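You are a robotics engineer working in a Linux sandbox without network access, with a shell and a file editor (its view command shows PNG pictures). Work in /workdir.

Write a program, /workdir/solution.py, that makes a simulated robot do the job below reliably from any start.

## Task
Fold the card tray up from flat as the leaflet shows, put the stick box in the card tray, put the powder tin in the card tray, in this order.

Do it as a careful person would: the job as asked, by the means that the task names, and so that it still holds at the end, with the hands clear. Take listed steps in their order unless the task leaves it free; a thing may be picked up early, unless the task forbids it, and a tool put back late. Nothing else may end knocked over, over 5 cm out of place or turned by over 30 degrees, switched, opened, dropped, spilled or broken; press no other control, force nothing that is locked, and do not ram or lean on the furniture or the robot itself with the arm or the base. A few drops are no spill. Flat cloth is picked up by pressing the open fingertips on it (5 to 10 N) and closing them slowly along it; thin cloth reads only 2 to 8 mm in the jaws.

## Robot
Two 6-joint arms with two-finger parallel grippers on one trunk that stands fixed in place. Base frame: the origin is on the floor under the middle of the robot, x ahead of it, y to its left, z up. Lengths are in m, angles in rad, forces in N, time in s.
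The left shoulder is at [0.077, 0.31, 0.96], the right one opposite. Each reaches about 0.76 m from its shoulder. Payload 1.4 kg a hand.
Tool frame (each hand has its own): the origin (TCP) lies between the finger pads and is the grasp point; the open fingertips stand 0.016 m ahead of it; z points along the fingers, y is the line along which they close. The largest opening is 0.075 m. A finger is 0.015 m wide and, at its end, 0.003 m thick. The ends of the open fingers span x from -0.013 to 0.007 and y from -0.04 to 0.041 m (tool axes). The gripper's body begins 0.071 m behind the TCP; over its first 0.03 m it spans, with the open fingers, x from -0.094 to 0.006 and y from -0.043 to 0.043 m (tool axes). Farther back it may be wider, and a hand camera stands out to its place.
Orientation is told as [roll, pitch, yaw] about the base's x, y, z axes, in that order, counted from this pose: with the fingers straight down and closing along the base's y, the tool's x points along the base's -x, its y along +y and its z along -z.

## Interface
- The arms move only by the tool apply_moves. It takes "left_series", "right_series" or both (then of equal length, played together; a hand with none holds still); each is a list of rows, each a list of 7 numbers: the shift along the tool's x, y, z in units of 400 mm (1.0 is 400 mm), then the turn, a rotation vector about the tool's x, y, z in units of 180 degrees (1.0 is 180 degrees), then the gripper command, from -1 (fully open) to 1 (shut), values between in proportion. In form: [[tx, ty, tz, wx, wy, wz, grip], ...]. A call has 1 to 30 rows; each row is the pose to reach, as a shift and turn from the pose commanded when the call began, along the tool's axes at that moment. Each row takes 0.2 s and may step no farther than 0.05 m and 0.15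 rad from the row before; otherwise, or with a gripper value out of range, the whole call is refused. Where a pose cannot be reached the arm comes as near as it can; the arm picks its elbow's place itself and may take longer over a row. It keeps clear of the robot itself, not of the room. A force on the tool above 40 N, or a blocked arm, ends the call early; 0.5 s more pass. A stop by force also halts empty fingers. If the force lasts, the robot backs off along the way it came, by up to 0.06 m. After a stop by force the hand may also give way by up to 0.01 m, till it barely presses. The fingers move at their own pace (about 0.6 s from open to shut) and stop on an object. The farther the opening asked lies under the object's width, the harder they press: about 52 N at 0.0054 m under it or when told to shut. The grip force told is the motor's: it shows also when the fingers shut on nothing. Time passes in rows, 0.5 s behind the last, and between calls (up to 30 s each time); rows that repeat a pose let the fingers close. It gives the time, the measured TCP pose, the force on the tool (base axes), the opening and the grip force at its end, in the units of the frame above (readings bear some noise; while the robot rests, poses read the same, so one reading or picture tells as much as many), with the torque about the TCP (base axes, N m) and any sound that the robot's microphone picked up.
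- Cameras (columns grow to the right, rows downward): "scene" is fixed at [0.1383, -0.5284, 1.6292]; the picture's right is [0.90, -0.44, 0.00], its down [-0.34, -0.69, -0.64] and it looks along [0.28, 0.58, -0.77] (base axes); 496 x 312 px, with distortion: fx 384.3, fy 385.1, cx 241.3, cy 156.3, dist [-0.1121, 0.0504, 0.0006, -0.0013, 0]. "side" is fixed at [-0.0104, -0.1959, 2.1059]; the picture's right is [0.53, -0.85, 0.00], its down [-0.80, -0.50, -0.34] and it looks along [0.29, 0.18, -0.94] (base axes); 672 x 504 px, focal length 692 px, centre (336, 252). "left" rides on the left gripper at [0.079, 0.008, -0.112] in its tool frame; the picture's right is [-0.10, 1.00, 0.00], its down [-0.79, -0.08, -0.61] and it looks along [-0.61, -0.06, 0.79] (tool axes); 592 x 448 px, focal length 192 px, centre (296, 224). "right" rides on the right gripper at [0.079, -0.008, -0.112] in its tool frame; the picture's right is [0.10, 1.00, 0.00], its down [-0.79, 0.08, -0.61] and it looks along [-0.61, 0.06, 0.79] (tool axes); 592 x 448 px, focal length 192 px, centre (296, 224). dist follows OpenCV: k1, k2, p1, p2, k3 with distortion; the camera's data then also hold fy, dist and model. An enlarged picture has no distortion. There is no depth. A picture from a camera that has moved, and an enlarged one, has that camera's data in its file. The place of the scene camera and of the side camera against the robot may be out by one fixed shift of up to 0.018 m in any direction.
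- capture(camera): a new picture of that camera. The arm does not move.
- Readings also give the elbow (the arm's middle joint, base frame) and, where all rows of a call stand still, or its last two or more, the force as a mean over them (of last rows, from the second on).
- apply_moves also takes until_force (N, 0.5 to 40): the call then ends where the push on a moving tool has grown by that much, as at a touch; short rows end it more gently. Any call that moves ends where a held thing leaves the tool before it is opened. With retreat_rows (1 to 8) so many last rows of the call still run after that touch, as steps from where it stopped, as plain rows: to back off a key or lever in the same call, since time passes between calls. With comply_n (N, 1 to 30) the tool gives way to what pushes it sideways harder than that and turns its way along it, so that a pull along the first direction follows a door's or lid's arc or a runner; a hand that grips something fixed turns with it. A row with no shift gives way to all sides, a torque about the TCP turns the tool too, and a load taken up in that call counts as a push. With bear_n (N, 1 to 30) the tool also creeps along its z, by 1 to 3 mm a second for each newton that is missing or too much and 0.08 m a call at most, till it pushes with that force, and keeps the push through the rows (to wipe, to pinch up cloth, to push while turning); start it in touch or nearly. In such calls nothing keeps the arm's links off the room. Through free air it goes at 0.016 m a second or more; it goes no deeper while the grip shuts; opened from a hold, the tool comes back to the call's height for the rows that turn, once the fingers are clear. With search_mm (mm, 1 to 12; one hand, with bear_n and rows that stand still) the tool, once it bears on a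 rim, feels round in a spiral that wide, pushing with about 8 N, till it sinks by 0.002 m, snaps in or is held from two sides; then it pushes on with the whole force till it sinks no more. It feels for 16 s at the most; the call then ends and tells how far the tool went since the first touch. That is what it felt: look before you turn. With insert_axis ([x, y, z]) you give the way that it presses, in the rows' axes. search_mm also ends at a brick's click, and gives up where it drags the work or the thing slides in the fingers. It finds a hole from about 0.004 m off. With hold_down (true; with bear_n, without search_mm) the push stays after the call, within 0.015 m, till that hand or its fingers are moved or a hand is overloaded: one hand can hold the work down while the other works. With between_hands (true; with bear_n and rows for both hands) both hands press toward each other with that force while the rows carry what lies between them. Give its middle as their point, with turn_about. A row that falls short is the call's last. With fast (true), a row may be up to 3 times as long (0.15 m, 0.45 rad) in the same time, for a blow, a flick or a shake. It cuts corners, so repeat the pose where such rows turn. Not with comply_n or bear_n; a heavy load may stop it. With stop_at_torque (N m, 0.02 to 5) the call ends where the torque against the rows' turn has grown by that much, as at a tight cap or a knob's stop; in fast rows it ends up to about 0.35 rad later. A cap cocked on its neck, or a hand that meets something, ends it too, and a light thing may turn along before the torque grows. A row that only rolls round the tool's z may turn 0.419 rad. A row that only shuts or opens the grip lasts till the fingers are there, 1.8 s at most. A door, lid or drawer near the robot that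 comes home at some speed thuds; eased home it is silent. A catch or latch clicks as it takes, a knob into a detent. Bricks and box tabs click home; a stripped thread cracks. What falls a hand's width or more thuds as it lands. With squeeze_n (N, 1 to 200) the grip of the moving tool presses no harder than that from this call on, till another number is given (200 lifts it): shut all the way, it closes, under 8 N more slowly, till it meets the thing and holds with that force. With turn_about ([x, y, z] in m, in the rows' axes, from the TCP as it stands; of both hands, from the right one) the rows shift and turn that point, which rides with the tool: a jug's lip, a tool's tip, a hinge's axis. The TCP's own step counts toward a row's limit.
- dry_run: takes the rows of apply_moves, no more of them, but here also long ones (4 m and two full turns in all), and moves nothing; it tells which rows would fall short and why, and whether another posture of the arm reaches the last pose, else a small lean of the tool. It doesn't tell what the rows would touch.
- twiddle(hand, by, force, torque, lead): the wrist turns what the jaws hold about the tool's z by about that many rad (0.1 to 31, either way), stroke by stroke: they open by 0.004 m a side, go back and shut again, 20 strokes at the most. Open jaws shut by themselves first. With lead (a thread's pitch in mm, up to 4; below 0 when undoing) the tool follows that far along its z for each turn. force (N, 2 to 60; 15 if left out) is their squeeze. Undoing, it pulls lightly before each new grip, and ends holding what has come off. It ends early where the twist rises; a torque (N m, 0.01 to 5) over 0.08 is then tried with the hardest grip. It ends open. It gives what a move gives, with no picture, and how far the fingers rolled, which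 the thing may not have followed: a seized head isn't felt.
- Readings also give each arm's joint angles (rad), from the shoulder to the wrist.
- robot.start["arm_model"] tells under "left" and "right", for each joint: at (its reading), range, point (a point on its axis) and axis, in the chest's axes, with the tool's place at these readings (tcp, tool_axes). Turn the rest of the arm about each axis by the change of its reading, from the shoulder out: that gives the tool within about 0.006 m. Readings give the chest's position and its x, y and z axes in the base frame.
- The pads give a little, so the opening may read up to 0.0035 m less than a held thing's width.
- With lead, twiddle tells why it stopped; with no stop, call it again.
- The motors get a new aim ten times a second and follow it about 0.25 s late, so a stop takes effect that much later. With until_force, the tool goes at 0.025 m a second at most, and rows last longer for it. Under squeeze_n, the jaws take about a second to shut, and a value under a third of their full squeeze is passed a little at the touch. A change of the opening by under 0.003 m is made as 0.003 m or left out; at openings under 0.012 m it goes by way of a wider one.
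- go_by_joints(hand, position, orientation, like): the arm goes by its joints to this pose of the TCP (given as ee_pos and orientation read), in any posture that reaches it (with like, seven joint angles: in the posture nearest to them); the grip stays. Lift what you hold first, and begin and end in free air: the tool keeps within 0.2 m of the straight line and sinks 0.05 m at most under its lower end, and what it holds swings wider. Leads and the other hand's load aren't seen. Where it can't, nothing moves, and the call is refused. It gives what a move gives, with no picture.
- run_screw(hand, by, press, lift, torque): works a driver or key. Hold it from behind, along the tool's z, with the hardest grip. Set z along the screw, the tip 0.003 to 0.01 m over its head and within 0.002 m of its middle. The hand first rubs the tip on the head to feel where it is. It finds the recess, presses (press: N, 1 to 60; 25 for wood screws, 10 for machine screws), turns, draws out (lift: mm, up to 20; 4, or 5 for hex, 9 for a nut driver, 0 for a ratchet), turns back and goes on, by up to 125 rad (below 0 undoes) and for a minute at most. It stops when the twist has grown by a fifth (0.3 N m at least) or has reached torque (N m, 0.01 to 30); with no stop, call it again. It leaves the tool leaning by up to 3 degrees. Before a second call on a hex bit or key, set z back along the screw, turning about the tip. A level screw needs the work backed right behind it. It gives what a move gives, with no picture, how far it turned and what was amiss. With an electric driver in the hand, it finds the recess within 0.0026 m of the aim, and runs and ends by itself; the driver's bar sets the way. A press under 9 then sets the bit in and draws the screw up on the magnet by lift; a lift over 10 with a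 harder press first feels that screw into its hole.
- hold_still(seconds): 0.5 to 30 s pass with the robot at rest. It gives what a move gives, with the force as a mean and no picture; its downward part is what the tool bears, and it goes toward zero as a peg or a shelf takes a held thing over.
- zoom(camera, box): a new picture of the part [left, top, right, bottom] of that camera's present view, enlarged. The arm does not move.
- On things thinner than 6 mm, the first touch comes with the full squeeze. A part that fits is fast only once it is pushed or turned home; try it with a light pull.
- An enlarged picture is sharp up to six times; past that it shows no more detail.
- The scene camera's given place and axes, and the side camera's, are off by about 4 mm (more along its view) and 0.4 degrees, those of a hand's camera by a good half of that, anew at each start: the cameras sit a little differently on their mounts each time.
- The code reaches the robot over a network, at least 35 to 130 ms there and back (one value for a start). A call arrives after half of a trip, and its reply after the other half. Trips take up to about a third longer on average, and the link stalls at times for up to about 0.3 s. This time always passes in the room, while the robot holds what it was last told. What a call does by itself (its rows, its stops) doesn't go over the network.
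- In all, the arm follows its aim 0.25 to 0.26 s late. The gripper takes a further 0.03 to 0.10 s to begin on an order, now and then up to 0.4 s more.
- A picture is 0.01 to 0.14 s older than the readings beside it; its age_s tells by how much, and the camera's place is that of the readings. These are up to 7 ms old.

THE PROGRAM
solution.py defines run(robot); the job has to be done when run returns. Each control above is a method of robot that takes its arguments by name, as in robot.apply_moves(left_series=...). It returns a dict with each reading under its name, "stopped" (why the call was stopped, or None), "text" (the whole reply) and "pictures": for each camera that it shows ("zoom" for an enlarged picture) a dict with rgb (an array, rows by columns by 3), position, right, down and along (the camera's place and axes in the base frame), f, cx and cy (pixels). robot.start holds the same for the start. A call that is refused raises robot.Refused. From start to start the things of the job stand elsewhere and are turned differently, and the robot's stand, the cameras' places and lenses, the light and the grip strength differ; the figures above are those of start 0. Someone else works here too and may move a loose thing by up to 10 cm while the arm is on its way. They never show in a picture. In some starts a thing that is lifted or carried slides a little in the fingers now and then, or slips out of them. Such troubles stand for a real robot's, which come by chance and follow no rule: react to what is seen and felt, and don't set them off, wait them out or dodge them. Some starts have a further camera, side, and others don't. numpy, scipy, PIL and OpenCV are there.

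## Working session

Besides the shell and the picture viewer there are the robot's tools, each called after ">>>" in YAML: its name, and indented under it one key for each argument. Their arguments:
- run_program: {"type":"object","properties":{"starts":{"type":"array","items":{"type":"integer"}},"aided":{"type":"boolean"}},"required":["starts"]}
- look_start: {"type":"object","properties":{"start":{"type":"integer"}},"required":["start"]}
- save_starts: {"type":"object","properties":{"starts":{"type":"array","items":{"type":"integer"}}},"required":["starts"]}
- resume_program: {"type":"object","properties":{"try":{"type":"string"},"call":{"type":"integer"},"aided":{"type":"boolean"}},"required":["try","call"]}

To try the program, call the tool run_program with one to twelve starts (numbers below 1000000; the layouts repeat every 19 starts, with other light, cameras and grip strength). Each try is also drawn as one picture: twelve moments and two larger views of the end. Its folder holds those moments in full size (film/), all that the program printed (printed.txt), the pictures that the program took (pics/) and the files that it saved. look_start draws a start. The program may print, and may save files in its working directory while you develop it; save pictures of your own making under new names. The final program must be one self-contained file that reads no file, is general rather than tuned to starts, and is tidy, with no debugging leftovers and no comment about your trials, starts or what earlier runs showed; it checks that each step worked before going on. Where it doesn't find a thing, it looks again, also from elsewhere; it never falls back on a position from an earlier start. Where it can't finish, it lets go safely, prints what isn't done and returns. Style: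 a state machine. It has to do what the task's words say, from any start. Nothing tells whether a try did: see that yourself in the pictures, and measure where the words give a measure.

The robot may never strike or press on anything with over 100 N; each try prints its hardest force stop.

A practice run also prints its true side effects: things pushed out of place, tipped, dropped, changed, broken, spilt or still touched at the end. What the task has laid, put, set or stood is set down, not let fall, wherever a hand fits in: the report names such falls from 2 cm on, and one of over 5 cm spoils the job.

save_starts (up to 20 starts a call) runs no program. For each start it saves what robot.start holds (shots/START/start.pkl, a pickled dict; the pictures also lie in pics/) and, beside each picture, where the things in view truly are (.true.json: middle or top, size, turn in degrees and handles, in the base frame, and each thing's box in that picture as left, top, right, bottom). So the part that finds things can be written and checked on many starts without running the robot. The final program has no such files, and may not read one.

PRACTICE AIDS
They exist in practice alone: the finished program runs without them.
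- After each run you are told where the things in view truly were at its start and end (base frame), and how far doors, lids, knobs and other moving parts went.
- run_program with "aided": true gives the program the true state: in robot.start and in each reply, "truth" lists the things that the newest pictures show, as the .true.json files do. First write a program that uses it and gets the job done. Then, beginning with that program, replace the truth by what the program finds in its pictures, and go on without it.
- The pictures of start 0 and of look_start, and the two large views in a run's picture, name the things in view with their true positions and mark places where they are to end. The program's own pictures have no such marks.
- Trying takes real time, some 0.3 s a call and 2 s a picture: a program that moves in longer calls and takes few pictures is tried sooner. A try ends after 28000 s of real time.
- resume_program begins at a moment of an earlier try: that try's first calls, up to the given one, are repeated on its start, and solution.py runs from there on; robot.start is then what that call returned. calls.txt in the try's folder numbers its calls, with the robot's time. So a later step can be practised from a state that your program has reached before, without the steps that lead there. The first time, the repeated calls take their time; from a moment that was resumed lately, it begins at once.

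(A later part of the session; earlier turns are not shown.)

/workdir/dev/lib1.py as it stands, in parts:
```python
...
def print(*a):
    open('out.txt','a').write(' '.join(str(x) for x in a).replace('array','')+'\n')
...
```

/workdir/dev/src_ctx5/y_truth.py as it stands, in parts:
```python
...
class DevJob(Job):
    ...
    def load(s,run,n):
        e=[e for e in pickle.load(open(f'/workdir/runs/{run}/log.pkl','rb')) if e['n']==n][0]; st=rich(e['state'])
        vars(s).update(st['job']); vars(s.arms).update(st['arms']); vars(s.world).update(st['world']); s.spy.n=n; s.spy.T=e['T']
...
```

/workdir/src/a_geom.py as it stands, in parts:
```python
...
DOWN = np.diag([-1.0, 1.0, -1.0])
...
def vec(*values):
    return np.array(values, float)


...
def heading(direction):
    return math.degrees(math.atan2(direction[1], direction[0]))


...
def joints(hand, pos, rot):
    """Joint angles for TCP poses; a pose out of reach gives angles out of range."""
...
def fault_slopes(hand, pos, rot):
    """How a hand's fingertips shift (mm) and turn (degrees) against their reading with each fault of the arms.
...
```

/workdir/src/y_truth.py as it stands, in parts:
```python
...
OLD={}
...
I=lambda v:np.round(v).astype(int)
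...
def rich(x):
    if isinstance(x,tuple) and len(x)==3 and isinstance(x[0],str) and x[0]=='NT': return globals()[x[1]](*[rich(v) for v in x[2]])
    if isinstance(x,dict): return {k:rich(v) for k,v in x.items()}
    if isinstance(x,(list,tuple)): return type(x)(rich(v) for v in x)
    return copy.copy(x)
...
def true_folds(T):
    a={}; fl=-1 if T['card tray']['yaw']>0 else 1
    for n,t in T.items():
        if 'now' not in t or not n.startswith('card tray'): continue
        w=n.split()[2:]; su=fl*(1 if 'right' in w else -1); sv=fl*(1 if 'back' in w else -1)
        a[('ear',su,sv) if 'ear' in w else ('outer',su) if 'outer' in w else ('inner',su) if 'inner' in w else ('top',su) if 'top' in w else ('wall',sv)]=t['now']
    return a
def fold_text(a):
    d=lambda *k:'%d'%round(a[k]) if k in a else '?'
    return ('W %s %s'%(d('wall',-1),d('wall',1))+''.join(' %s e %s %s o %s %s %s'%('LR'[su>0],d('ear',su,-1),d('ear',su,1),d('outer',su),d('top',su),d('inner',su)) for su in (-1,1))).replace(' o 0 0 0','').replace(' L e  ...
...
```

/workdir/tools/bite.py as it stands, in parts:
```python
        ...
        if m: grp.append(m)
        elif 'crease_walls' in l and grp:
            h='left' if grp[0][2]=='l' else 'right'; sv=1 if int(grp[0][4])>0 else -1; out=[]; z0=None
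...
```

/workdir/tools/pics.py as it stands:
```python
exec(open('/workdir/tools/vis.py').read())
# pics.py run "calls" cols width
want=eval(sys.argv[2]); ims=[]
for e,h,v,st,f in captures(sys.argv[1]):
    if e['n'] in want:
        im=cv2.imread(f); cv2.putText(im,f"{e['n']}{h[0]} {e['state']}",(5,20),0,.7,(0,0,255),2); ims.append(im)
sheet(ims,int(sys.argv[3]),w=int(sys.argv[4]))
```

>>> run_program:
  starts: [1,12,2,11,10,17]
  aided: true

```text
start 1: the program ran to its end; ended at 150 s after 72 calls; force stops 1, the hardest at 130 N; side effects: none; picture: runs/069_start1/film.png
truly, at the start (base frame, m): card tray middle [0.328, 0.004, 0.75], turned -53.0 degrees; stick box middle [0.454, 0.35, 0.76], turned -176.0 degrees; card tray inside top [0.331, 0.007, 0.752], turned -53.0 degrees; powder tin middle [0.493, -0.265, 0.771], turned -172.0 degrees; card tray right front ear middle [0.332, -0.16, 0.75], turned to 0.0 degrees (shut 90.0, open 0.0); card tray front wall middle [0.251, -0.053, 0.75], turned to 0.0 degrees (shut 90.0, open 0.0); card tray right outer wall middle [0.41, -0.106, 0.75], turned to 0.0 degrees (shut 90.0, open 0.0); card tray right wall top middle [0.429, -0.132, 0.75], turned to 0.0 degrees (shut 90.0, open 0.0); card tray right inner wall middle [0.448, -0.158, 0.75], turned to 0.0 degrees (shut 90.0, open 0.0); card tray right back ear middle [0.484, -0.048, 0.75], turned to 0.0 degrees (shut 90.0, open 0.0); card tray back wall middle [0.405, 0.061, 0.75], turned to 0.0 degrees (shut 90.0, open 0.0); card tray left front ear middle [0.172, 0.056, 0.75], turned to 0.0 degrees (shut 90.0, open 0.0); card tray left outer wall middle [0.246, 0.115, 0.75], turned to 0.0 degrees (shut 90.0, open 0.0);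 card tray left wall top middle [0.227, 0.141, 0.75], turned to 0.0 degrees (shut 90.0, open 0.0); leaflet middle [0.624, -0.028, 0.881], turned -88.0 degrees; card tray left back ear middle [0.323, 0.169, 0.75], turned to 0.0 degrees (shut 90.0, open 0.0)
truly, at the end (base frame, m): card tray middle [0.299, 0.007, 0.75], turned -93.0 degrees; stick box middle [0.454, 0.35, 0.76], turned -176.0 degrees; card tray inside top [0.303, 0.007, 0.752], turned -93.0 degrees; powder tin middle [0.493, -0.265, 0.771], turned -172.0 degrees; card tray back wall middle [0.386, 0.003, 0.771], turned to 45.4 degrees (shut 90.0, open 0.0); card tray left back ear middle [0.392, 0.137, 0.77], turned to 0.1 degrees (shut 90.0, open 0.0); card tray left outer wall middle [0.307, 0.145, 0.75], turned to 0.3 degrees (shut 90.0, open 0.0); card tray left wall top middle [0.309, 0.177, 0.751], turned to -0.3 degrees (shut 90.0, open 0.0); card tray right back ear middle [0.378, -0.132, 0.77], turned to 0.0 degrees (shut 90.0, open 0.0); card tray front wall middle [0.207, 0.012, 0.763], turned to 26.6 degrees (shut 90.0, open 0.0); card tray left inner wall middle [0.31, 0.209, 0.75], turned to -0.4 degrees (shut 90.0, open 0.0); card tray right outer wall middle [0.292, -0.13, 0.75], turned to 0.1 degrees (shut 90.0, open 0.0); card tray left front ear middle [0.215, 0.147, 0.763], turned to 0.1 degrees (shut 90.0, open 0.0); card tray right wall top middle [0.29, -0.162, 0.75], turned to -0.0 degrees (shut 90.0, open 0.0); card tray right front ear middle [0.201, -0.122, 0.763], turned to -0.0 degrees (shut 90.0, open 0.0); card tray right inner wall middle [0.288, -0.194, 0.75], turned to -0.0 degrees (shut 90.0, open 0.0)
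truly, parts that move: card tray right front ear turns from 90 (shut) to 0 (open) degrees: 0 at the start, -0.5 to 0.3 on the way, -0 at the end; card tray front wall turns from 90 (shut) to 0 (open) degrees: 0 at the start, 0 to 52.5 on the way, 26.6 at the end; card tray right outer wall turns from 90 (shut) to 0 (open) degrees: 0 at the start, 0 to 2.7 on the way, 0.1 at the end; card tray right wall top turns from 90 (shut) to 0 (open) degrees: 0 at the start, 0 to 0 on the way, -0 at the end; card tray right inner wall turns from 90 (shut) to 0 (open) degrees: 0 at the start, 0 to 0 on the way, -0 at the end; card tray right back ear turns from 90 (shut) to 0 (open) degrees: 0 at the start, 0 to 0 on the way, 0 at the end; card tray back wall turns from 90 (shut) to 0 (open) degrees: 0 at the start, 0 to 80.2 on the way, 45.4 at the end; card tray left front ear turns from 90 (shut) to 0 (open) degrees: 0 at the start, 0 to 0.1 on the way, 0.1 at the end
crease_walls: the left arm stopped short: stopped in row 3 (left hand): the force on the tool passed its limit at 130 N (the readings are from after the stop); the commanded pose is now the measured one
recover: the left arm stopped short: out of reach
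recover: the left arm stopped short: out of reach

start 12: the program ran to its end; ended at 1352 s after 571 calls; force stops 0; side effects: none; picture: runs/069_start12/film.png
truly, at the start (base frame, m): card tray middle [0.294, 0.113, 0.747], turned -55.0 degrees; stick box middle [0.324, 0.418, 0.756], turned -138.0 degrees; card tray inside top [0.297, 0.115, 0.748], turned -55.0 degrees; powder tin middle [0.503, -0.17, 0.767], turned -44.0 degrees; card tray left back ear middle [0.294, 0.277, 0.747], turned to 0.0 degrees (shut 90.0, open 0.0); card tray left outer wall middle [0.215, 0.226, 0.747], turned to 0.0 degrees (shut 90.0, open 0.0); card tray left wall top middle [0.197, 0.252, 0.747], turned to 0.0 degrees (shut 90.0, open 0.0); card tray left inner wall middle [0.179, 0.278, 0.747], turned to 0.0 degrees (shut 90.0, open 0.0); card tray back wall middle [0.372, 0.168, 0.747], turned to 0.0 degrees (shut 90.0, open 0.0); card tray left front ear middle [0.14, 0.169, 0.747], turned to 0.0 degrees (shut 90.0, open 0.0); card tray front wall middle [0.216, 0.058, 0.747], turned to 0.0 degrees (shut 90.0, open 0.0); card tray right back ear middle [0.448, 0.056, 0.747], turned to 0.0 degrees (shut 90.0, open 0.0); card tray right outer wall middle [0.373, 0.0, 0.747], turned to 0.0 degrees (shut 90.0, open 0.0); card tray right wall top middle [0.391, -0.026, 0.747], turned to 0.0 degrees (shut 90.0, open 0.0); card tray right front ear middle [0.294, -0.052, 0.747], turned to 0.0 degrees (shut 90.0, open 0.0); card tray right inner wall middle [0.41, -0.052, 0.747], turned to 0.0 degrees (shut 90.0, open 0.0)
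truly, at the end (base frame, m): card tray middle [0.368, -0.025, 0.747], turned -87.0 degrees; stick box middle [0.363, 0.007, 0.759], turned 93.0 degrees; card tray inside top [0.372, -0.025, 0.748], turned -87.0 degrees; powder tin middle [0.368, -0.086, 0.77], turned 171.0 degrees; card tray right wall top middle [0.373, -0.13, 0.805], turned to 87.7 degrees (shut 90.0, open 0.0); card tray right front ear middle [0.337, -0.132, 0.775], turned to 89.6 degrees (shut 90.0, open 0.0); card tray right outer wall middle [0.373, -0.134, 0.776], turned to 89.5 degrees (shut 90.0, open 0.0); card tray right inner wall middle [0.373, -0.126, 0.777], turned to 91.5 degrees (shut 90.0, open 0.0); card tray right back ear middle [0.41, -0.128, 0.775], turned to 89.6 degrees (shut 90.0, open 0.0); card tray left wall top middle [0.363, 0.08, 0.805], turned to 88.2 degrees (shut 90.0, open 0.0); card tray left front ear middle [0.327, 0.078, 0.775], turned to 89.6 degrees (shut 90.0, open 0.0); card tray left outer wall middle [0.363, 0.083, 0.776], turned to 89.5 degrees (shut 90.0, open 0.0); card tray left inner wall middle [0.363, 0.076, 0.777], turned to 91.0 degrees (shut 90.0, open 0.0); card tray left back ear middle [0.4, 0.082, 0.775], turned to 89.6 degrees (shut 90.0, open 0.0); card tray front wall middle [0.302, -0.028, 0.776], turned to 90.3 degrees (shut 90.0, open 0.0); card tray back wall middle [0.435, -0.022, 0.776], turned to 89.8 degrees (shut 90.0, open 0.0)
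truly, parts that move: card tray left back ear turns from 90 (shut) to 0 (open) degrees: 0 at the start, -14.4 to 155.2 on the way, 89.6 at the end; card tray left outer wall turns from 90 (shut) to 0 (open) degrees: 0 at the start, 0 to 90.5 on the way, 89.5 at the end; card tray left wall top turns from 90 (shut) to 0 (open) degrees: 0 at the start, 0 to 99.6 on the way, 88.2 at the end; card tray left inner wall turns from 90 (shut) to 0 (open) degrees: 0 at the start, 0 to 111.4 on the way, 91 at the end; card tray back wall turns from 90 (shut) to 0 (open) degrees: 0 at the start, 0 to 141.6 on the way, 89.8 at the end; card tray left front ear turns from 90 (shut) to 0 (open) degrees: 0 at the start, -27.9 to 151.8 on the way, 89.6 at the end; card tray front wall turns from 90 (shut) to 0 (open) degrees: 0 at the start, -0.2 to 146.7 on the way, 90.3 at the end; card tray right back ear turns from 90 (shut) to 0 (open) degrees: 0 at the start, -14.4 to 152.4 on the way, 89.6 at the end
crease_walls: the edge slipped off the finger
crease_walls: the edge slipped off the finger
Done.

start 2: the program ran to its end; ended at 564 s after 242 calls; force stops 0; side effects: card tray back is still touched; picture: runs/069_start2/film.png
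truly, at the start (base frame, m): card tray middle [0.306, -0.031, 0.739], turned 88.0 degrees; stick box middle [0.438, 0.179, 0.748], turned -53.0 degrees; card tray inside top [0.302, -0.031, 0.74], turned 88.0 degrees; powder tin middle [0.386, -0.413, 0.759], turned 52.0 degrees; card tray left outer wall middle [0.301, -0.169, 0.739], turned to 0.0 degrees (shut 90.0, open 0.0); card tray left wall top middle [0.3, -0.201, 0.739], turned to 0.0 degrees (shut 90.0, open 0.0); card tray left inner wall middle [0.298, -0.233, 0.739], turned to 0.0 degrees (shut 90.0, open 0.0); card tray left back ear middle [0.207, -0.162, 0.739], turned to 0.0 degrees (shut 90.0, open 0.0); card tray left front ear middle [0.395, -0.17, 0.739], turned to 0.0 degrees (shut 90.0, open 0.0); card tray back wall middle [0.211, -0.028, 0.739], turned to 0.0 degrees (shut 90.0, open 0.0); card tray front wall middle [0.402, -0.035, 0.739], turned to 0.0 degrees (shut 90.0, open 0.0); card tray right inner wall middle [0.314, 0.17, 0.739], turned to 0.0 degrees (shut 90.0, open 0.0); card tray right wall top middle [0.313, 0.138, 0.739], turned to 0.0 degrees (shut 90.0, open 0.0); card tray right outer wall middle [0.312, 0.106, 0.739], turned to 0.0 degrees (shut 90.0, open 0.0); leaflet middle [0.614, -0.071, 0.87], turned -98.0 degrees; card tray right back ear middle [0.217, 0.107, 0.739], turned to 0.0 degrees (shut 90.0, open 0.0)
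truly, at the end (base frame, m): card tray middle [0.328, 0.001, 0.74], turned 99.0 degrees; stick box middle [0.494, 0.16, 0.748], turned 83.0 degrees; card tray inside top [0.324, 0.0, 0.742], turned 99.0 degrees; powder tin middle [0.386, -0.413, 0.759], turned 52.0 degrees; card tray back wall middle [0.234, -0.014, 0.739], turned to 1.0 degrees (shut 90.0, open 0.0); card tray left back ear middle [0.256, -0.147, 0.739], turned to 0.3 degrees (shut 90.0, open 0.0); card tray left outer wall middle [0.35, -0.135, 0.74], turned to 0.2 degrees (shut 90.0, open 0.0); card tray right outer wall middle [0.307, 0.137, 0.74], turned to 0.1 degrees (shut 90.0, open 0.0); card tray right back ear middle [0.214, 0.119, 0.739], turned to 0.1 degrees (shut 90.0, open 0.0); card tray front wall middle [0.423, 0.016, 0.742], turned to 0.2 degrees (shut 90.0, open 0.0); card tray right wall top middle [0.302, 0.169, 0.74], turned to -0.0 degrees (shut 90.0, open 0.0); card tray right front ear middle [0.401, 0.148, 0.742], turned to -0.1 degrees (shut 90.0, open 0.0); card tray left wall top middle [0.355, -0.167, 0.74], turned to -0.0 degrees (shut 90.0, open 0.0); card tray right inner wall middle [0.297, 0.2, 0.74], turned to -0.0 degrees (shut 90.0, open 0.0); card tray left inner wall middle [0.359, -0.198, 0.74], turned to -0.0 degrees (shut 90.0, open 0.0); card tray left front ear middle [0.442, -0.118, 0.742], turned to -0.1 degrees (shut 90.0, open 0.0)
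truly, parts that move: card tray left outer wall turns from 90 (shut) to 0 (open) degrees: 0 at the start, 0 to 2.5 on the way, 0.2 at the end; card tray left wall top turns from 90 (shut) to 0 (open) degrees: 0 at the start, 0 to 0 on the way, -0 at the end; card tray left inner wall turns from 90 (shut) to 0 (open) degrees: 0 at the start, 0 to 0 on the way, -0 at the end; card tray left back ear turns from 90 (shut) to 0 (open) degrees: 0 at the start, 0 to 0.3 on the way, 0.3 at the end; card tray left front ear turns from 90 (shut) to 0 (open) degrees: 0 at the start, -0.1 to 0 on the way, -0.1 at the end; card tray back wall turns from 90 (shut) to 0 (open) degrees: 0 at the start, 0 to 17.1 on the way, 1 at the end; card tray front wall turns from 90 (shut) to 0 (open) degrees: 0 at the start, 0 to 5.4 on the way, 0.2 at the end; card tray right inner wall turns from 90 (shut) to 0 (open) degrees: 0 at the start, 0 to 0 on the way, -0 at the end
crease_walls: the edge slipped off the finger
crease_walls: the edge slipped off the finger
crease_walls: the edge slipped off the finger

start 11: the program ran to its end; ended at 93 s after 48 calls; force stops 0; side effects: none; picture: runs/069_start11/film.png
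truly, at the start (base frame, m): card tray middle [0.622, 0.02, 0.738], turned -61.0 degrees; stick box middle [0.436, 0.301, 0.747], turned -29.0 degrees; card tray inside top [0.625, 0.022, 0.739], turned -61.0 degrees; powder tin middle [0.626, -0.22, 0.758], turned 163.0 degrees; card tray left inner wall middle [0.525, 0.197, 0.738], turned to 0.0 degrees (shut 90.0, open 0.0)
truly, at the end (base frame, m): card tray middle [0.622, 0.02, 0.738], turned -61.0 degrees; stick box middle [0.436, 0.301, 0.747], turned -29.0 degrees; card tray inside top [0.625, 0.022, 0.739], turned -61.0 degrees; powder tin middle [0.626, -0.22, 0.758], turned 163.0 degrees; card tray left inner wall middle [0.525, 0.197, 0.738], turned to 0.0 degrees (shut 90.0, open 0.0); card tray left wall top middle [0.54, 0.169, 0.738], turned to 0.0 degrees (shut 90.0, open 0.0); card tray left front ear middle [0.474, 0.093, 0.738], turned to 0.0 degrees (shut 90.0, open 0.0); card tray left outer wall middle [0.556, 0.141, 0.738], turned to 0.0 degrees (shut 90.0, open 0.0); card tray right front ear middle [0.604, -0.143, 0.738], turned to 0.0 degrees (shut 90.0, open 0.0); card tray left back ear middle [0.64, 0.184, 0.738], turned to 0.0 degrees (shut 90.0, open 0.0)
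truly, parts that move: card tray left inner wall turns from 90 (shut) to 0 (open) degrees: 0 at the start, 0 to 0 on the way, 0 at the end; card tray left front ear turns from 90 (shut) to 0 (open) degrees: 0 at the start, 0 to 0 on the way, 0 at the end; card tray left wall top turns from 90 (shut) to 0 (open) degrees: 0 at the start, 0 to 0 on the way, 0 at the end; card tray left outer wall turns from 90 (shut) to 0 (open) degrees: 0 at the start, 0 to 0 on the way, 0 at the end; card tray front wall turns from 90 (shut) to 0 (open) degrees: 0 at the start, 0 to 0 on the way, 0 at the end; card tray right front ear turns from 90 (shut) to 0 (open) degrees: 0 at the start, 0 to 0 on the way, 0 at the end; card tray left back ear turns from 90 (shut) to 0 (open) degrees: 0 at the start, 0 to 0 on the way, 0 at the end; card tray right outer wall turns from 90 (shut) to 0 (open) degrees: 0 at the start, 0 to 0 on the way, 0 at the end
survey: the box or the tin is not to be seen
survey: the box or the tin is not to be seen
survey: the box or the tin is not to be seen

start 10: the program ran to its end; ended at 539 s after 232 calls; force stops 0; side effects: card tray front is still touched; picture: runs/069_start10/film.png
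truly, at the start (base frame, m): card tray middle [0.303, 0.166, 0.742], turned -59.0 degrees; stick box middle [0.424, 0.426, 0.751], turned 142.0 degrees; card tray inside top [0.306, 0.168, 0.743], turned -59.0 degrees; powder tin middle [0.46, -0.131, 0.762], turned 161.0 degrees; card tray left back ear middle [0.315, 0.33, 0.742], turned to 0.0 degrees (shut 90.0, open 0.0); card tray left outer wall middle [0.233, 0.285, 0.742], turned to 0.0 degrees (shut 90.0, open 0.0); card tray left wall top middle [0.216, 0.312, 0.742], turned to 0.0 degrees (shut 90.0, open 0.0); card tray back wall middle [0.385, 0.215, 0.742], turned to 0.0 degrees (shut 90.0, open 0.0); card tray left inner wall middle [0.2, 0.34, 0.742], turned to 0.0 degrees (shut 90.0, open 0.0); card tray left front ear middle [0.153, 0.234, 0.742], turned to 0.0 degrees (shut 90.0, open 0.0); card tray front wall middle [0.221, 0.117, 0.742], turned to 0.0 degrees (shut 90.0, open 0.0); card tray right inner wall middle [0.406, -0.007, 0.742], turned to 0.0 degrees (shut 90.0, open 0.0); leaflet middle [0.57, 0.146, 0.873], turned -76.0 degrees; card tray right back ear middle [0.453, 0.099, 0.742], turned to 0.0 degrees (shut 90.0, open 0.0); card tray right wall top middle [0.39, 0.02, 0.742], turned to 0.0 degrees (shut 90.0, open 0.0); card tray right front ear middle [0.291, 0.002, 0.742], turned to 0.0 degrees (shut 90.0, open 0.0)
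truly, at the end (base frame, m): card tray middle [0.306, 0.174, 0.742], turned -59.0 degrees; stick box middle [0.424, 0.426, 0.751], turned 142.0 degrees; card tray inside top [0.309, 0.176, 0.743], turned -59.0 degrees; powder tin middle [0.501, -0.136, 0.762], turned 41.0 degrees; card tray front wall middle [0.224, 0.125, 0.742], turned to -0.0 degrees (shut 90.0, open 0.0); card tray right front ear middle [0.294, 0.01, 0.742], turned to 0.1 degrees (shut 90.0, open 0.0); card tray left front ear middle [0.156, 0.241, 0.742], turned to 0.1 degrees (shut 90.0, open 0.0); card tray left outer wall middle [0.235, 0.292, 0.742], turned to 0.2 degrees (shut 90.0, open 0.0); card tray right outer wall middle [0.377, 0.056, 0.742], turned to 0.2 degrees (shut 90.0, open 0.0); card tray back wall middle [0.388, 0.223, 0.742], turned to -0.0 degrees (shut 90.0, open 0.0); card tray left wall top middle [0.219, 0.32, 0.742], turned to -0.0 degrees (shut 90.0, open 0.0); card tray left back ear middle [0.318, 0.338, 0.742], turned to 0.0 degrees (shut 90.0, open 0.0); card tray left inner wall middle [0.202, 0.347, 0.742], turned to -0.0 degrees (shut 90.0, open 0.0); card tray right wall top middle [0.393, 0.028, 0.742], turned to -0.0 degrees (shut 90.0, open 0.0); card tray right inner wall middle [0.41, 0.001, 0.742], turned to -0.0 degrees (shut 90.0, open 0.0); card tray right back ear middle [0.456, 0.107, 0.742], turned to 0.2 degrees (shut 90.0, open 0.0)
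truly, parts that move: card tray left back ear turns from 90 (shut) to 0 (open) degrees: 0 at the start, -0.1 to 0 on the way, 0 at the end; card tray left outer wall turns from 90 (shut) to 0 (open) degrees: 0 at the start, 0 to 1.4 on the way, 0.2 at the end; card tray left wall top turns from 90 (shut) to 0 (open) degrees: 0 at the start, 0 to 0 on the way, -0 at the end; card tray back wall turns from 90 (shut) to 0 (open) degrees: 0 at the start, -0.1 to 3 on the way, -0 at the end; card tray left inner wall turns from 90 (shut) to 0 (open) degrees: 0 at the start, 0 to 0 on the way, -0 at the end; card tray left front ear turns from 90 (shut) to 0 (open) degrees: 0 at the start, 0 to 0.1 on the way, 0.1 at the end; card tray front wall turns from 90 (shut) to 0 (open) degrees: 0 at the start, 0 to 8.9 on the way, -0 at the end; card tray right inner wall turns from 90 (shut) to 0 (open) degrees: 0 at the start, 0 to 0 on the way, -0 at the end
crease_walls: the edge slipped off the finger
crease_walls: the edge slipped off the finger
crease_walls: the edge slipped off the finger

start 17: the program ran to its end; ended at 259 s after 109 calls; force stops 2, the hardest at 45 N; side effects: card tray back is still touched; picture: runs/069_start17/film.png
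truly, at the start (base frame, m): card tray middle [0.314, -0.12, 0.738], turned 104.0 degrees; stick box middle [0.356, 0.235, 0.747], turned -49.0 degrees; card tray inside top [0.31, -0.121, 0.739], turned 104.0 degrees; powder tin middle [0.527, -0.254, 0.758], turned 135.0 degrees; card tray left outer wall middle [0.346, -0.254, 0.738], turned to 0.0 degrees (shut 90.0, open 0.0); card tray left back ear middle [0.254, -0.273, 0.738], turned to 0.0 degrees (shut 90.0, open 0.0); card tray left wall top middle [0.354, -0.285, 0.738], turned to 0.0 degrees (shut 90.0, open 0.0); card tray left inner wall middle [0.361, -0.316, 0.738], turned to 0.0 degrees (shut 90.0, open 0.0); card tray back wall middle [0.221, -0.143, 0.738], turned to 0.0 degrees (shut 90.0, open 0.0); card tray left front ear middle [0.437, -0.229, 0.738], turned to 0.0 degrees (shut 90.0, open 0.0); card tray right inner wall middle [0.267, 0.076, 0.738], turned to 0.0 degrees (shut 90.0, open 0.0); card tray right wall top middle [0.274, 0.045, 0.738], turned to 0.0 degrees (shut 90.0, open 0.0); card tray front wall middle [0.407, -0.098, 0.738], turned to 0.0 degrees (shut 90.0, open 0.0); card tray right outer wall middle [0.282, 0.014, 0.738], turned to 0.0 degrees (shut 90.0, open 0.0); card tray right front ear middle [0.374, 0.033, 0.738], turned to 0.0 degrees (shut 90.0, open 0.0); card tray right back ear middle [0.191, -0.011, 0.738], turned to 0.0 degrees (shut 90.0, open 0.0)
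truly, at the end (base frame, m): card tray middle [0.312, -0.118, 0.738], turned 103.0 degrees; stick box middle [0.492, 0.298, 0.747], turned -2.0 degrees; card tray inside top [0.308, -0.119, 0.739], turned 103.0 degrees; powder tin middle [0.527, -0.254, 0.758], turned 135.0 degrees; card tray back wall middle [0.219, -0.14, 0.738], turned to -0.0 degrees (shut 90.0, open 0.0); card tray left back ear middle [0.251, -0.271, 0.738], turned to 0.1 degrees (shut 90.0, open 0.0); card tray right back ear middle [0.19, -0.009, 0.738], turned to 0.1 degrees (shut 90.0, open 0.0); card tray left outer wall middle [0.343, -0.252, 0.738], turned to 0.0 degrees (shut 90.0, open 0.0); card tray left wall top middle [0.351, -0.284, 0.738], turned to -0.0 degrees (shut 90.0, open 0.0); card tray right outer wall middle [0.281, 0.016, 0.738], turned to 0.0 degrees (shut 90.0, open 0.0); card tray left inner wall middle [0.358, -0.315, 0.738], turned to -0.0 degrees (shut 90.0, open 0.0); card tray front wall middle [0.405, -0.097, 0.738], turned to -0.0 degrees (shut 90.0, open 0.0); card tray right wall top middle [0.274, 0.047, 0.738], turned to -0.0 degrees (shut 90.0, open 0.0); card tray left front ear middle [0.435, -0.228, 0.738], turned to 0.0 degrees (shut 90.0, open 0.0); card tray right inner wall middle [0.266, 0.078, 0.738], turned to -0.0 degrees (shut 90.0, open 0.0); card tray right front ear middle [0.373, 0.034, 0.738], turned to 0.0 degrees (shut 90.0, open 0.0)
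truly, parts that move: card tray left outer wall turns from 90 (shut) to 0 (open) degrees: 0 at the start, 0 to 0 on the way, 0 at the end; card tray left back ear turns from 90 (shut) to 0 (open) degrees: 0 at the start, 0 to 0.1 on the way, 0.1 at the end; card tray left wall top turns from 90 (shut) to 0 (open) degrees: 0 at the start, 0 to 0 on the way, -0 at the end; card tray left inner wall turns from 90 (shut) to 0 (open) degrees: 0 at the start, 0 to 0 on the way, -0 at the end; card tray back wall turns from 90 (shut) to 0 (open) degrees: 0 at the start, 0 to 0 on the way, -0 at the end; card tray left front ear turns from 90 (shut) to 0 (open) degrees: 0 at the start, 0 to 0 on the way, 0 at the end; card tray right inner wall turns from 90 (shut) to 0 (open) degrees: 0 at the start, 0 to 0 on the way, -0 at the end; card tray right wall top turns from 90 (shut) to 0 (open) degrees: 0 at the start, 0 to 0 on the way, -0 at the end
clear_away: the tray is out of sight
clear_away: the tray is out of sight
crease_walls: the right arm stopped short: stopped in row 7 (right hand): the force on the tool passed its limit at 45 N (the readings are from after the stop); the commanded pose is now the measured one
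```

```bash
cd /workdir; for s in 1 2 10 11 17; do echo == $s; grep -v "^ [0-9]* [lr] \[" runs/069_start$s/out.txt | cut -c1-200; done; echo == 12;  grep -v "^ [0-9]* [lr] \[" runs/069_start12/out.txt | head -12 | cut -c1-150; sed -i "s/elif 'crease_walls' in l and grp:/elif 'slide' in l: grp=[]\n        elif 'crease_walls' in l and len(grp)>8:/" tools/bite.py; python3 tools/bite.py 069_start{1,2,10,12} | grep -v room | cut -c1-150
```

```text
== 1
0 survey | W 0 0 @[328 4] 37 
8 crease_walls room 19 l [-20 135]0[0 8] pin [20 -91]84[32 -18] TROUBLE 69 the left arm stopped short: stopped in row 3 (left hand): the force on the tool passed its limit at 130 N (the readings are f
 70 left hand out of reach, approached as far as the arm can row 1 (row 1: joint 4 at its end (1 is at the shoulder); short by 0.014 m and 0.052 rad)
69 recover TROUBLE 70 the left arm stopped short: out of reach | W 27 45 @[299 7] -3
 71 left hand out of reach, approached as far as the arm can row 1 (row 1: joint 4 at its end (1 is at the shoulder); short by 0.016 m and 0.07 rad)
70 recover TROUBLE 71 the left arm stopped short: out of reach | W 27 45 @[299 7] -3
 72 left hand out of reach, approached as far as the arm can row 1 (row 1: joint 4 at its end (1 is at the shoulder); short by 0.015 m and 0.07 rad)
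71 recover TROUBLE 72 the left arm stopped short: out of reach | W 27 45 @[299 7] -3
END 72 sim 150 real 196 cpu 17
== 2
0 survey | W 0 0 @[306 -31] -2 
12 clear_away stick box | W 0 0 @[306 -31] -2 
32 crease_walls room 1 r [75 135]180[12 8] pin [-20 -91]7[-32 18] TROUBLE 67 the edge slipped off the finger | W 0 0 @[306 -33] -2
67 recover | W 0 0 @[306 -33] -2 
85 crease_walls room 1 r [75 135]180[12 8] pin [-20 -91]7[-32 18] TROUBLE 120 the edge slipped off the finger | W 0 0 @[305 -35] -3
120 recover | W 0 0 @[305 -35] -3 
 142 right hand out of reach, approached as far as the arm can row 2 (row 2: the arm would meet the robot's body; short by 0.004 m and 0.0 rad)
138 crease_walls room 1 l [-75 135]0[-12 11] pin [20 -91]173[32 18] TROUBLE 173 the edge slipped off the finger | W 0 0 @[253 -38] 8
173 recover | W 0 0 @[253 -38] 8 
191 slide_blank room 20 l [-25 90]0[0 0] | W 0 0 @[326 -5] 9 
191 slide_blank room 20 l [-25 90]0[0 0] | W 0 0 @[326 -5] 9 
207 crease_walls room 13 l [-50 135]0[-12 8] pin [20 -91]143[37 0] TROUBLE 242 the edge slipped off the finger | W 1 0 @[328 1] 9
END 242 sim 564 real 494 cpu 81
== 10
0 survey | W 0 0 @[303 166] 31 
8 clear_away powder tin | W 0 0 @[303 166] 31 
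36 crease_walls room 20 l [-50 135]0[-23 8] pin [0 -91]143[37 0] TROUBLE 73 the edge slipped off the finger | W 0 0 @[303 168] 31
73 recover | W 0 0 @[304 168] 31 
91 crease_walls room 20 l [-50 135]0[-23 8] pin [0 -91]143[37 0] TROUBLE 126 the edge slipped off the finger | W 0 1 @[304 170] 30
126 recover | W 0 1 @[305 170] 31 
144 crease_walls room 20 l [-50 135]0[-23 11] pin [0 -91]143[37 0] TROUBLE 179 the edge slipped off the finger | W 0 0 @[305 172] 31
179 recover | W 0 0 @[306 172] 31 
197 crease_walls room 20 l [-50 135]0[-23 6] pin [0 -91]143[37 0] TROUBLE 232 the edge slipped off the finger | W 0 0 @[306 174] 31
END 232 sim 539 real 487 cpu 62
== 11
 4 r ERR tray[-8 12 -1]
0 survey TROUBLE 12 the box or the tin is not to be seen | W 0 ? R e 0 ? o 0 0 ? @[622 20] 29
12 recover | W 0 ? R e 0 ? o 0 0 ? @[622 20] 29 ERR tray[-10 4 -4]
12 survey TROUBLE 24 the box or the tin is not to be seen | W 0 ? R e 0 ? o 0 0 ? @[622 20] 29
24 recover | W 0 ? R e 0 ? o 0 0 ? @[622 20] 29 
24 survey TROUBLE 36 the box or the tin is not to be seen | W 0 ? R e 0 ? o 0 0 ? @[622 20] 29
36 recover | W 0 ? R e 0 ? o 0 0 ? @[622 20] 29 
36 survey TROUBLE 48 the box or the tin is not to be seen | W 0 ? R e 0 ? o 0 0 ? @[622 20] 29
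END 48 sim 92 real 118 cpu 56
== 17
 4 r ERR tray[0 9 -1]
0 survey | W 0 0 @[314 -120] 13 
8 clear_away stick box TROUBLE 21 the tray is out of sight | W 0 0 @[314 -120] 13
21 recover | W 0 0 @[314 -120] 13 
40 clear_away stick box TROUBLE 62 the tray is out of sight | W 0 0 @[314 -120] 13
62 recover | W 0 0 @[314 -120] 13 
81 crease_walls room 13 l [-50 135]0[-12 8] pin [20 -91]143[37 0] TROUBLE 86 the right arm stopped short: stopped in row 7 (right hand): the force on the tool passed its limit at 45 N (the readings ar
86 recover | W 0 0 @[313 -119] 13 
104 crease_walls room 12 l [-50 135]0[-12 8] pin [20 -91]143[37 0] TROUBLE 109 the right arm stopped short: stopped in row 7 (right hand): the force on the tool passed its limit at 45 N (the readings 
END 109 sim 259 real 224 cpu 56
== 12
0 survey | W 0 0 @[294 113] 35 
8 slide_blank room 20 r [100 -19]0[0 0] | W 0 0 @[343 1] 37 
8 slide_blank room 20 r [100 -19]0[0 0] | W 0 0 @[343 1] 37 
26 clear_away powder tin | W 0 0 @[343 1] 37 
53 crease_walls room 20 r [50 -135]180[12 -8] pin [0 91]60[-12 7] TROUBLE 89 the edge slipped off the finger | W 0 0 @[346 2] 38
89 recover | W 0 0 @[346 1] 38 
108 crease_walls room 20 r [50 -135]180[12 -11] pin [0 91]60[-12 7] TROUBLE 144 the edge slipped off the finger | W 0 0 @[347 1] 39
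144 recover | W 0 0 @[347 1] 39 
163 crease_walls room 19 r [50 -135]180[0 -6] pin [0 91]60[-23 13] | W 44 28 @[381 -14] 3 
226 fold_wall -1 room 18 l [-80 -123]0[0 -10] pin [50 0]90[37 0] | W 88 28 L e -13 0 R e -13 0 @[380 -13] 2 
244 fold_wall 1 room 18 l [-80 132]0[-15 10] pin [50 -20]60[12 -7] | W 88 84 L e -13 -1 R e -13 -1 @[380 -13] 3 
268 fold_ear 1 -1 room 20 r [137 -101]-176[28 -11] pin [-70 -68]-1[-12 -4] | W 86 84 L e -13 -1 R e 91 -1 @[379 -12] 3 
   z 1.1 1.2 0.0 0.8 2.9 20.2 | bite -1.5 -1.2 -1.6 -2.1 -0.7 | 17 17 16 15 15 17 24 34 41 | lean 10.8 10.6 10.6 10.7 10.4 10.6 10.5
   z 2.6 2.7 0.0 1.5 6.3 14.3 | bite -6.3 -14.3 -48.5 -81.8 -37.3 | -7 -30 -59 -89 -122 -137 -125 -120 -120 | lean 7.5 7.5 8.2 8.1 13.6 19.6 19.6
   z 2.5 2.5 0.0 0.9 6.0 16.4 | bite -6.0 -16.4 -48.3 -78.5 -37.4 | -6 -26 -59 -90 -120 -136 -125 -118 -118 | lean 7.5 7.7 8.7 8.7 12.6 19.2 19.3
   z 3.4 4.1 0.0 2.0 3.7 15.6 | bite -3.7 -15.6 -49.9 -80.6 -38.3 | -5 -28 -60 -90 -123 -138 -126 -120 -118 | lean 22.2 23.9 24.4 24.3 24.4 23.9 23.6
   z 2.7 3.0 0.0 1.5 6.0 13.7 | bite -6.0 -13.7 -46.5 -78.1 -34.8 | -3 -4 -4 -88 -116 -132 -119 -116 -115 | lean 7.3 7.3 7.6 7.8 10.8 17.5 17.8
   z 1.7 3.8 0.0 1.2 6.1 14.5 | bite -6.1 -14.5 -46.6 -78.5 -35.1 | -6 -27 -58 -91 -122 -136 -122 -120 -121 | lean 6.4 6.0 6.8 6.7 9.8 16.3 17.2
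   z -0.3 3.6 0.0 1.9 4.0 11.9 | bite -4.0 -11.9 -45.3 -77.7 -33.1 | -2 -2 -55 -88 -120 -134 -120 -117 -119 | lean 6.3 8.9 11.6 11.6 12.5 17.4 17.7
   z 1.5 4.7 0.0 1.2 5.7 17.5 | bite -5.7 -17.5 -49.5 -82.9 -37.8 | -6 -29 -59 -92 -121 -138 -125 -119 -119 | lean 9.4 9.1 9.9 9.9 16.5 20.1 21.0
   z 2.3 3.9 0.0 2.2 6.5 13.8 | bite -6.5 -13.8 -46.0 -78.4 -33.1 | -7 -26 -56 -89 -120 -137 -124 -121 -122 | lean 4.4 4.1 5.1 4.7 8.7 14.6 15.8
   z 0.6 1.7 0.0 0.5 22.8 42.0 | bite -22.9 -42.1 -73.9 -103.5 -62.4 | -20 -51 -80 -103 -131 -143 -127 -124 -120 | lean 10.4 10.4 10.7 10.6 20.8 23.5 
   z 1.2 2.4 0.0 0.8 3.7 45.2 | bite -3.3 -45.2 -76.8 -106.6 -64.1 | -23 -54 -82 -105 -133 -144 -128 -124 -118 | lean 13.2 12.9 12.9 13.2 13.0 26.3 25
   z 0.6 2.3 0.0 0.6 3.6 19.0 | bite -1.9 -1.6 -1.8 -2.3 -0.6 | 11 10 9 9 10 10 23 34 39 | lean 7.3 7.5 8.0 8.1 7.8 7.9 7.7
```

```bash
cd /workdir && cat > tools/tr.py <<'EOF'
"""tr.py RUN HAND FROM TO"""
import sys,pickle,glob,numpy as np
S={}; exec(''.join(open(f).read() for f in sorted(glob.glob('/workdir/src/[a-y]_*.py'))),S); globals().update({k:v for k,v in S.items() if k[0]!='_'})
L=pickle.load(open(f'/workdir/runs/{sys.argv[1]}/log.pkl','rb')); h=sys.argv[2]; looks={n:(hh,s) for n,hh,s in L['looks']}
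for e in L['log']:
    if int(sys.argv[3])<=e['n']<=int(sys.argv[4]) and e['name']!='go_by_joints':
        r=e['r']; c,R=OLD['tray_truth'](e['T']); g=rich(e['goal'])[h]
        if e['name']=='capture':
            if e['n'] in looks: t=rich(looks[e['n']][1]['world']['tray']); print(e['n'],'look',looks[e['n']][0],'belief',I(t.pos*1000),round(heading(t.rot[:,1])))
            continue
        print(e['n'],e['name'][:4],'goal',I(g.pos*1000),'at',I(vec(*r[h+'_ee_pos'])*1000),I(np.degrees(r[h+'_orientation'])),'F',I(r[h+'_force']),'w',round(r[h+'_grip_width']*1000),'|',fold_text(true_folds(e['T']))[:int(sys.argv[5]) if len(sys.argv)>5 else 8],I(c*1000),round(heading(R[:,1])),'t',e['T']['card tray']['tilt'])
EOF
python3 tools/tr.py 069_start1 left 46 69; echo; python3 tools/tr.py 069_start17 right 82 86; grep -E "^ *(69|86)\b" runs/069_start1/calls.txt | cut -c1-300
```

```text
46 appl goal [331  43 890] at [332  45 893] [-11   2 -56] F [5 1 3] w 2 | W 52 29  [307  -9 802] 37 t 53
47 appl goal [331  43 890] at [329  41 893] [-11   2 -56] F [ 6 -2  3] w 2 | W 48 30  [301 -14 804] 36 t 51
48 appl goal [331  43 890] at [328  41 893] [-12   2 -56] F [ 4 -1  3] w 2 | W 48 30  [301 -14 804] 36 t 51
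50 appl goal [372  72 793] at [368  73 795] [-12   2 -56] F [-4  2  3] w 2 | W 27 76  [320   1 754] 36 t 4
51 appl goal [372  72 793] at [368  73 795] [-12   2 -56] F [-2 -2  2] w 2 | W 27 76  [320   1 754] 36 t 4
53 look right belief [337   7 744] 36
54 appl goal [372  72 793] at [368  73 795] [-12   2 -56] F [-2  0  3] w 2 | W 27 76  [320   1 754] 36 t 4
56 appl goal [447  14 793] at [421  28 779] [-14   3 -86] F [ 2 -2 33] w 2 | W 27 80  [361 -18 749] 9 t 0
57 appl goal [447  14 793] at [420  28 779] [-14   3 -86] F [ 2 -2 34] w 2 | W 27 80  [361 -18 749] 9 t 0
59 look right belief [365 -15 744] 0
60 appl goal [447  14 793] at [420  29 779] [-14   3 -86] F [ 0  1 33] w 2 | W 27 80  [360 -18 749] 9 t 0
62 appl goal [445   5 793] at [411  27 778] [-15   5 -96] F [ 1 -1 34] w 2 | W 27 79  [344  -8 749] 0 t 0
63 appl goal [445   5 793] at [411  27 778] [-15   5 -96] F [ 2 -4 36] w 2 | W 27 79  [344  -8 749] -1 t 0
65 look right belief [365 -15 744] 0
66 appl goal [445   5 793] at [411  27 778] [-15   5 -96] F [ 2 -3 35] w 2 | W 27 79  [344  -8 749] -1 t 0
68 appl goal [445   5 793] at [411  27 778] [-15   5 -96] F [ 2 -2 35] w 2 | W 27 79  [344  -7 749] -1 t 0
69 appl goal [464   4 793] at [379  44 779] [ -21   10 -102] F [ 4 -4  5] w 62 | W 27 45 [299   7 749] -3 t 0

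82 appl goal [ 213 -176  836] at [ 209 -176  833] [ 27 -32  65] F [ 2 -2  0] w 40 | W 0 0 [ 314 -120  736] 13 t 0
84 look right belief [ 309 -125  736] 14
85 appl goal [ 211 -172  754] at [ 207 -172  763] [ 28 -33  63] F [-2 -8 24] w 40 | W 0 0 [ 314 -120  736] 13 t 0
86 appl goal [ 216 -178  747] at [ 201 -169  768] [ 36 -33  56] F [ 0 -1  1] w 40 | W 0 0 [ 313 -119  736] 13 t 0
69 147.5 s apply_moves
```

```bash
cd /workdir && cat tools/vis.py | head -50; cat > /tmp/a.py <<'EOF'
exec(open('/workdir/tools/vis.py').read())
L=pickle.load(open('/workdir/runs/069_start1/log.pkl','rb'))
for e in L['log']:
    if e['n'] in (56,69,70):
        r=e['r']; R=Rotation.from_euler('xyz',r['left_orientation']).as_matrix()@DOWN; g=rich(e['goal'])['left']
        print(e['n'],r['left_joint angles'],joints('left',vec(*r['left_ee_pos']),R),joints('left',g.pos,g.rot))
L=pickle.load(open('/workdir/runs/069_start17/log.pkl','rb')); E={e['n']:e for e in L['log']}
for (n,h,s),(n2,_,s2) in zip(L['looks'],L['looks'][1:]):
    r=E[n]['r']; R=Rotation.from_euler('xyz',r[h+'_orientation']).as_matrix()@DOWN; sl=fault_slopes(h,vec(*r[h+'_ee_pos']),R)
    print(n,h,I(vec(*r[h+'_ee_pos'])*1000),np.round(sl@s['eyes']['faults'],1),np.round(sl@s2['eyes']['faults'],1),I(rich(s2['world']['tray']).pos*1000))
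print(s2['eyes']['mount'])
EOF
python3 /tmp/a.py; python3 tools/pics.py 069_start17 "21 84" 2 592
```

```text
# offline helpers for vision tests
import glob,sys,pickle,time,os,json
exec(''.join(open(f).read() for f in sorted(glob.glob('/workdir/src/[a-y]_*.py'))))
def mkview(r,h,pic=None,mount=0*Z):
    pose=lambda h:(vec(*r[h+'_ee_pos']),OLD['from_rpy'](r[h+'_orientation']))
    C=lambda k,m:arm_covers(k,joints(k,*pose(k)),1000*r[k+'_grip_width'],m)
    p,R=pose(h); return View(pic or r['pictures'][h],p+R@TIP/1000,R@mount,C(h,.005)[:4]+C(OTHER[h],.008))
def samples(runs):
    for run in runs:
        try: L=pickle.load(open(run+'/log.pkl','rb'))
        except Exception: continue
        last=None
        for e in L:
            r=e['r']
            if 'left_ee_pos' in r: last=r
            for h in HANDS:
                if h in r.get('pictures',{}) and last and 'T' in e:
                    yield f"{os.path.basename(run)[:3]}@{e['n']}{h[0]}",h,last,mkview(last,h,r['pictures'][h]),Frame(*OLD['tray_truth'](e['T'])),dict.fromkeys(HINGES,0.)|true_folds(e['T']),e['T']
def draw(fit,name='',k=2):
    im=fit.view.rgb[...,::-1].copy(); im[np.isnan(fit.view.tones[...,0]),0]=160; o=cv2.resize(im,None,fx=k,fy=k,interpolation=cv2.INTER_CUBIC); m=fit.match(1)
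    for p,n,s in zip(m.pixels,m.normal,m.strength.max(1)):
        c=(p+.5)*k-.5; t=vec(-n[1],n[0])*2*k; cv2.line(o,tuple(((c-t)*8).astype(int)),tuple(((c+t)*8).astype(int)),(0,255,0) if s>.33 else (0,0,255),1,cv2.LINE_AA,3)
    cv2.putText(o,name,(5,25),0,.8,(255,0,0),2); return o
def sheet(ims,cols,out='/tmp/m.png',w=None):
    if w: ims=[cv2.resize(i,(w,int(i.shape[0]*w/i.shape[1])),interpolation=cv2.INTER_AREA) for i in ims]
    ims=ims+[0*ims[0]]*(-len(ims)%cols); cv2.imwrite(out,np.vstack([np.hstack(ims[i:i+cols]) for i in range(0,len(ims),cols)]))
def shot(s):
    r=pickle.load(open(f'/workdir/shots/{s}/start.pkl','rb'))
    return r,{t['name']:t for f in glob.glob(f'/workdir/shots/{s}/pics/*.true.json') for t in json.load(open(f))['things']}
def topdown(sights,z,k=400):
    P=np.stack(np.meshgrid(1-np.arange(.9*k)/k,.65-np.arange(1.3*k)/k,[z],indexing='ij'),-1)[:,:,0]; acc=0; n=1e-6
    for v,c in sights:
        px=v.pixels(c,P).astype(np.float32); m=np.isfinite(v.at(c,P)[...,:1]); acc=acc+cv2.remap(v.rgb[...,::-1],px,None,cv2.INTER_LINEAR)*1.*m; n=n+m
    return (acc/n).astype(np.uint8).copy(),lambda p:(int((.65-p[1])*k),int((1-p[0])*k))
def captures(run):
    """(call entry, hand, View, state before look or None) for new-style runs"""
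    run=glob.glob(f'/workdir/runs/{run}')[0]; L=pickle.load(open(run+'/log.pkl','rb')); looks={n:s for n,h,s in L['looks']}
    caps=[e for e in L['log'] if e['name']=='capture']
    files=[f for f in sorted(glob.glob(run+'/pics/*.png'),key=lambda f:int(os.path.basename(f).split('_')[0])) if not os.path.basename(f).startswith('000')][-len(caps):]
    mounts=rich(L['marks'][max(L['marks'])]['eyes'])['mount']; last=None; k=0
    for e in L['log']:
        if 'left_ee_pos' in e['r']: last=e['r']
        if e['name']=='capture':
            h=list(e['r']['pictures'])[0]; f=files[k]; k+=1; assert h in f,(f,h)
            if h not in HANDS: continue
            yield e,h,(lambda last=last,h=h,e=e,f=f:mkview(last,h,e['r']['pictures'][h]|dict(rgb=cv2.imread(f)[...,::-1].copy()),mounts[h])),(rich(looks[e['n']]) if e['n'] in looks else None),f
def thing_set(pat='*'):
    for f in sorted(glob.glob(f'/workdir/dev/things/{pat}.pkl')):
        for x in pickle.load(open(f,'rb')):
            x=rich(x); v=View.__new__(View); vars(v).update(x['v']); v.tones=v.tones.astype(np.float32); v.rgb=cv2.imdecode(v.rgb,1); W=World(); vars(W).update(x['W'])
56 [0.672, 1.414, 0.0, 0.363, 1.583, 1.447, -0.831] [-0.6719  1.4195  0.3595  1.5816 -0.1231 -0.8305] [-0.6815  1.6204 -0.116   1.8052 -0.0811 -0.9315]
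69 [0.75, 1.321, 0.0, 0.623, 1.607, 1.529, -1.007] [-0.7518  1.317   0.6387  1.5956 -0.0425 -1.0069] [-0.6918  1.8058 -0.4886  2.0025 -0.0552 -1.0794]
70 [0.752, 1.321, 0.0, 0.623, 1.606, 1.529, -1.007] [-0.7522  1.3205  0.632   1.5988 -0.0427 -1.0065] [-0.7518  1.317   0.6387  1.5956 -0.0425 -1.0069]Traceback (most recent call last):
  File "/tmp/a.py", line 9, in <module>
    r=E[n]['r']; R=Rotation.from_euler('xyz',r[h+'_orientation']).as_matrix()@DOWN; sl=fault_slopes(h,vec(*r[h+'_ee_pos']),R)
                                             ~^^^^^^^^^^^^^^^^^^
KeyError: 'left_orientation'
Traceback (most recent call last):
  File "/workdir/tools/pics.py", line 3, in <module>
    want=eval(sys.argv[2]); ims=[]
  File "<string>", line 1
    21 84
       ^^
SyntaxError: invalid syntax
```

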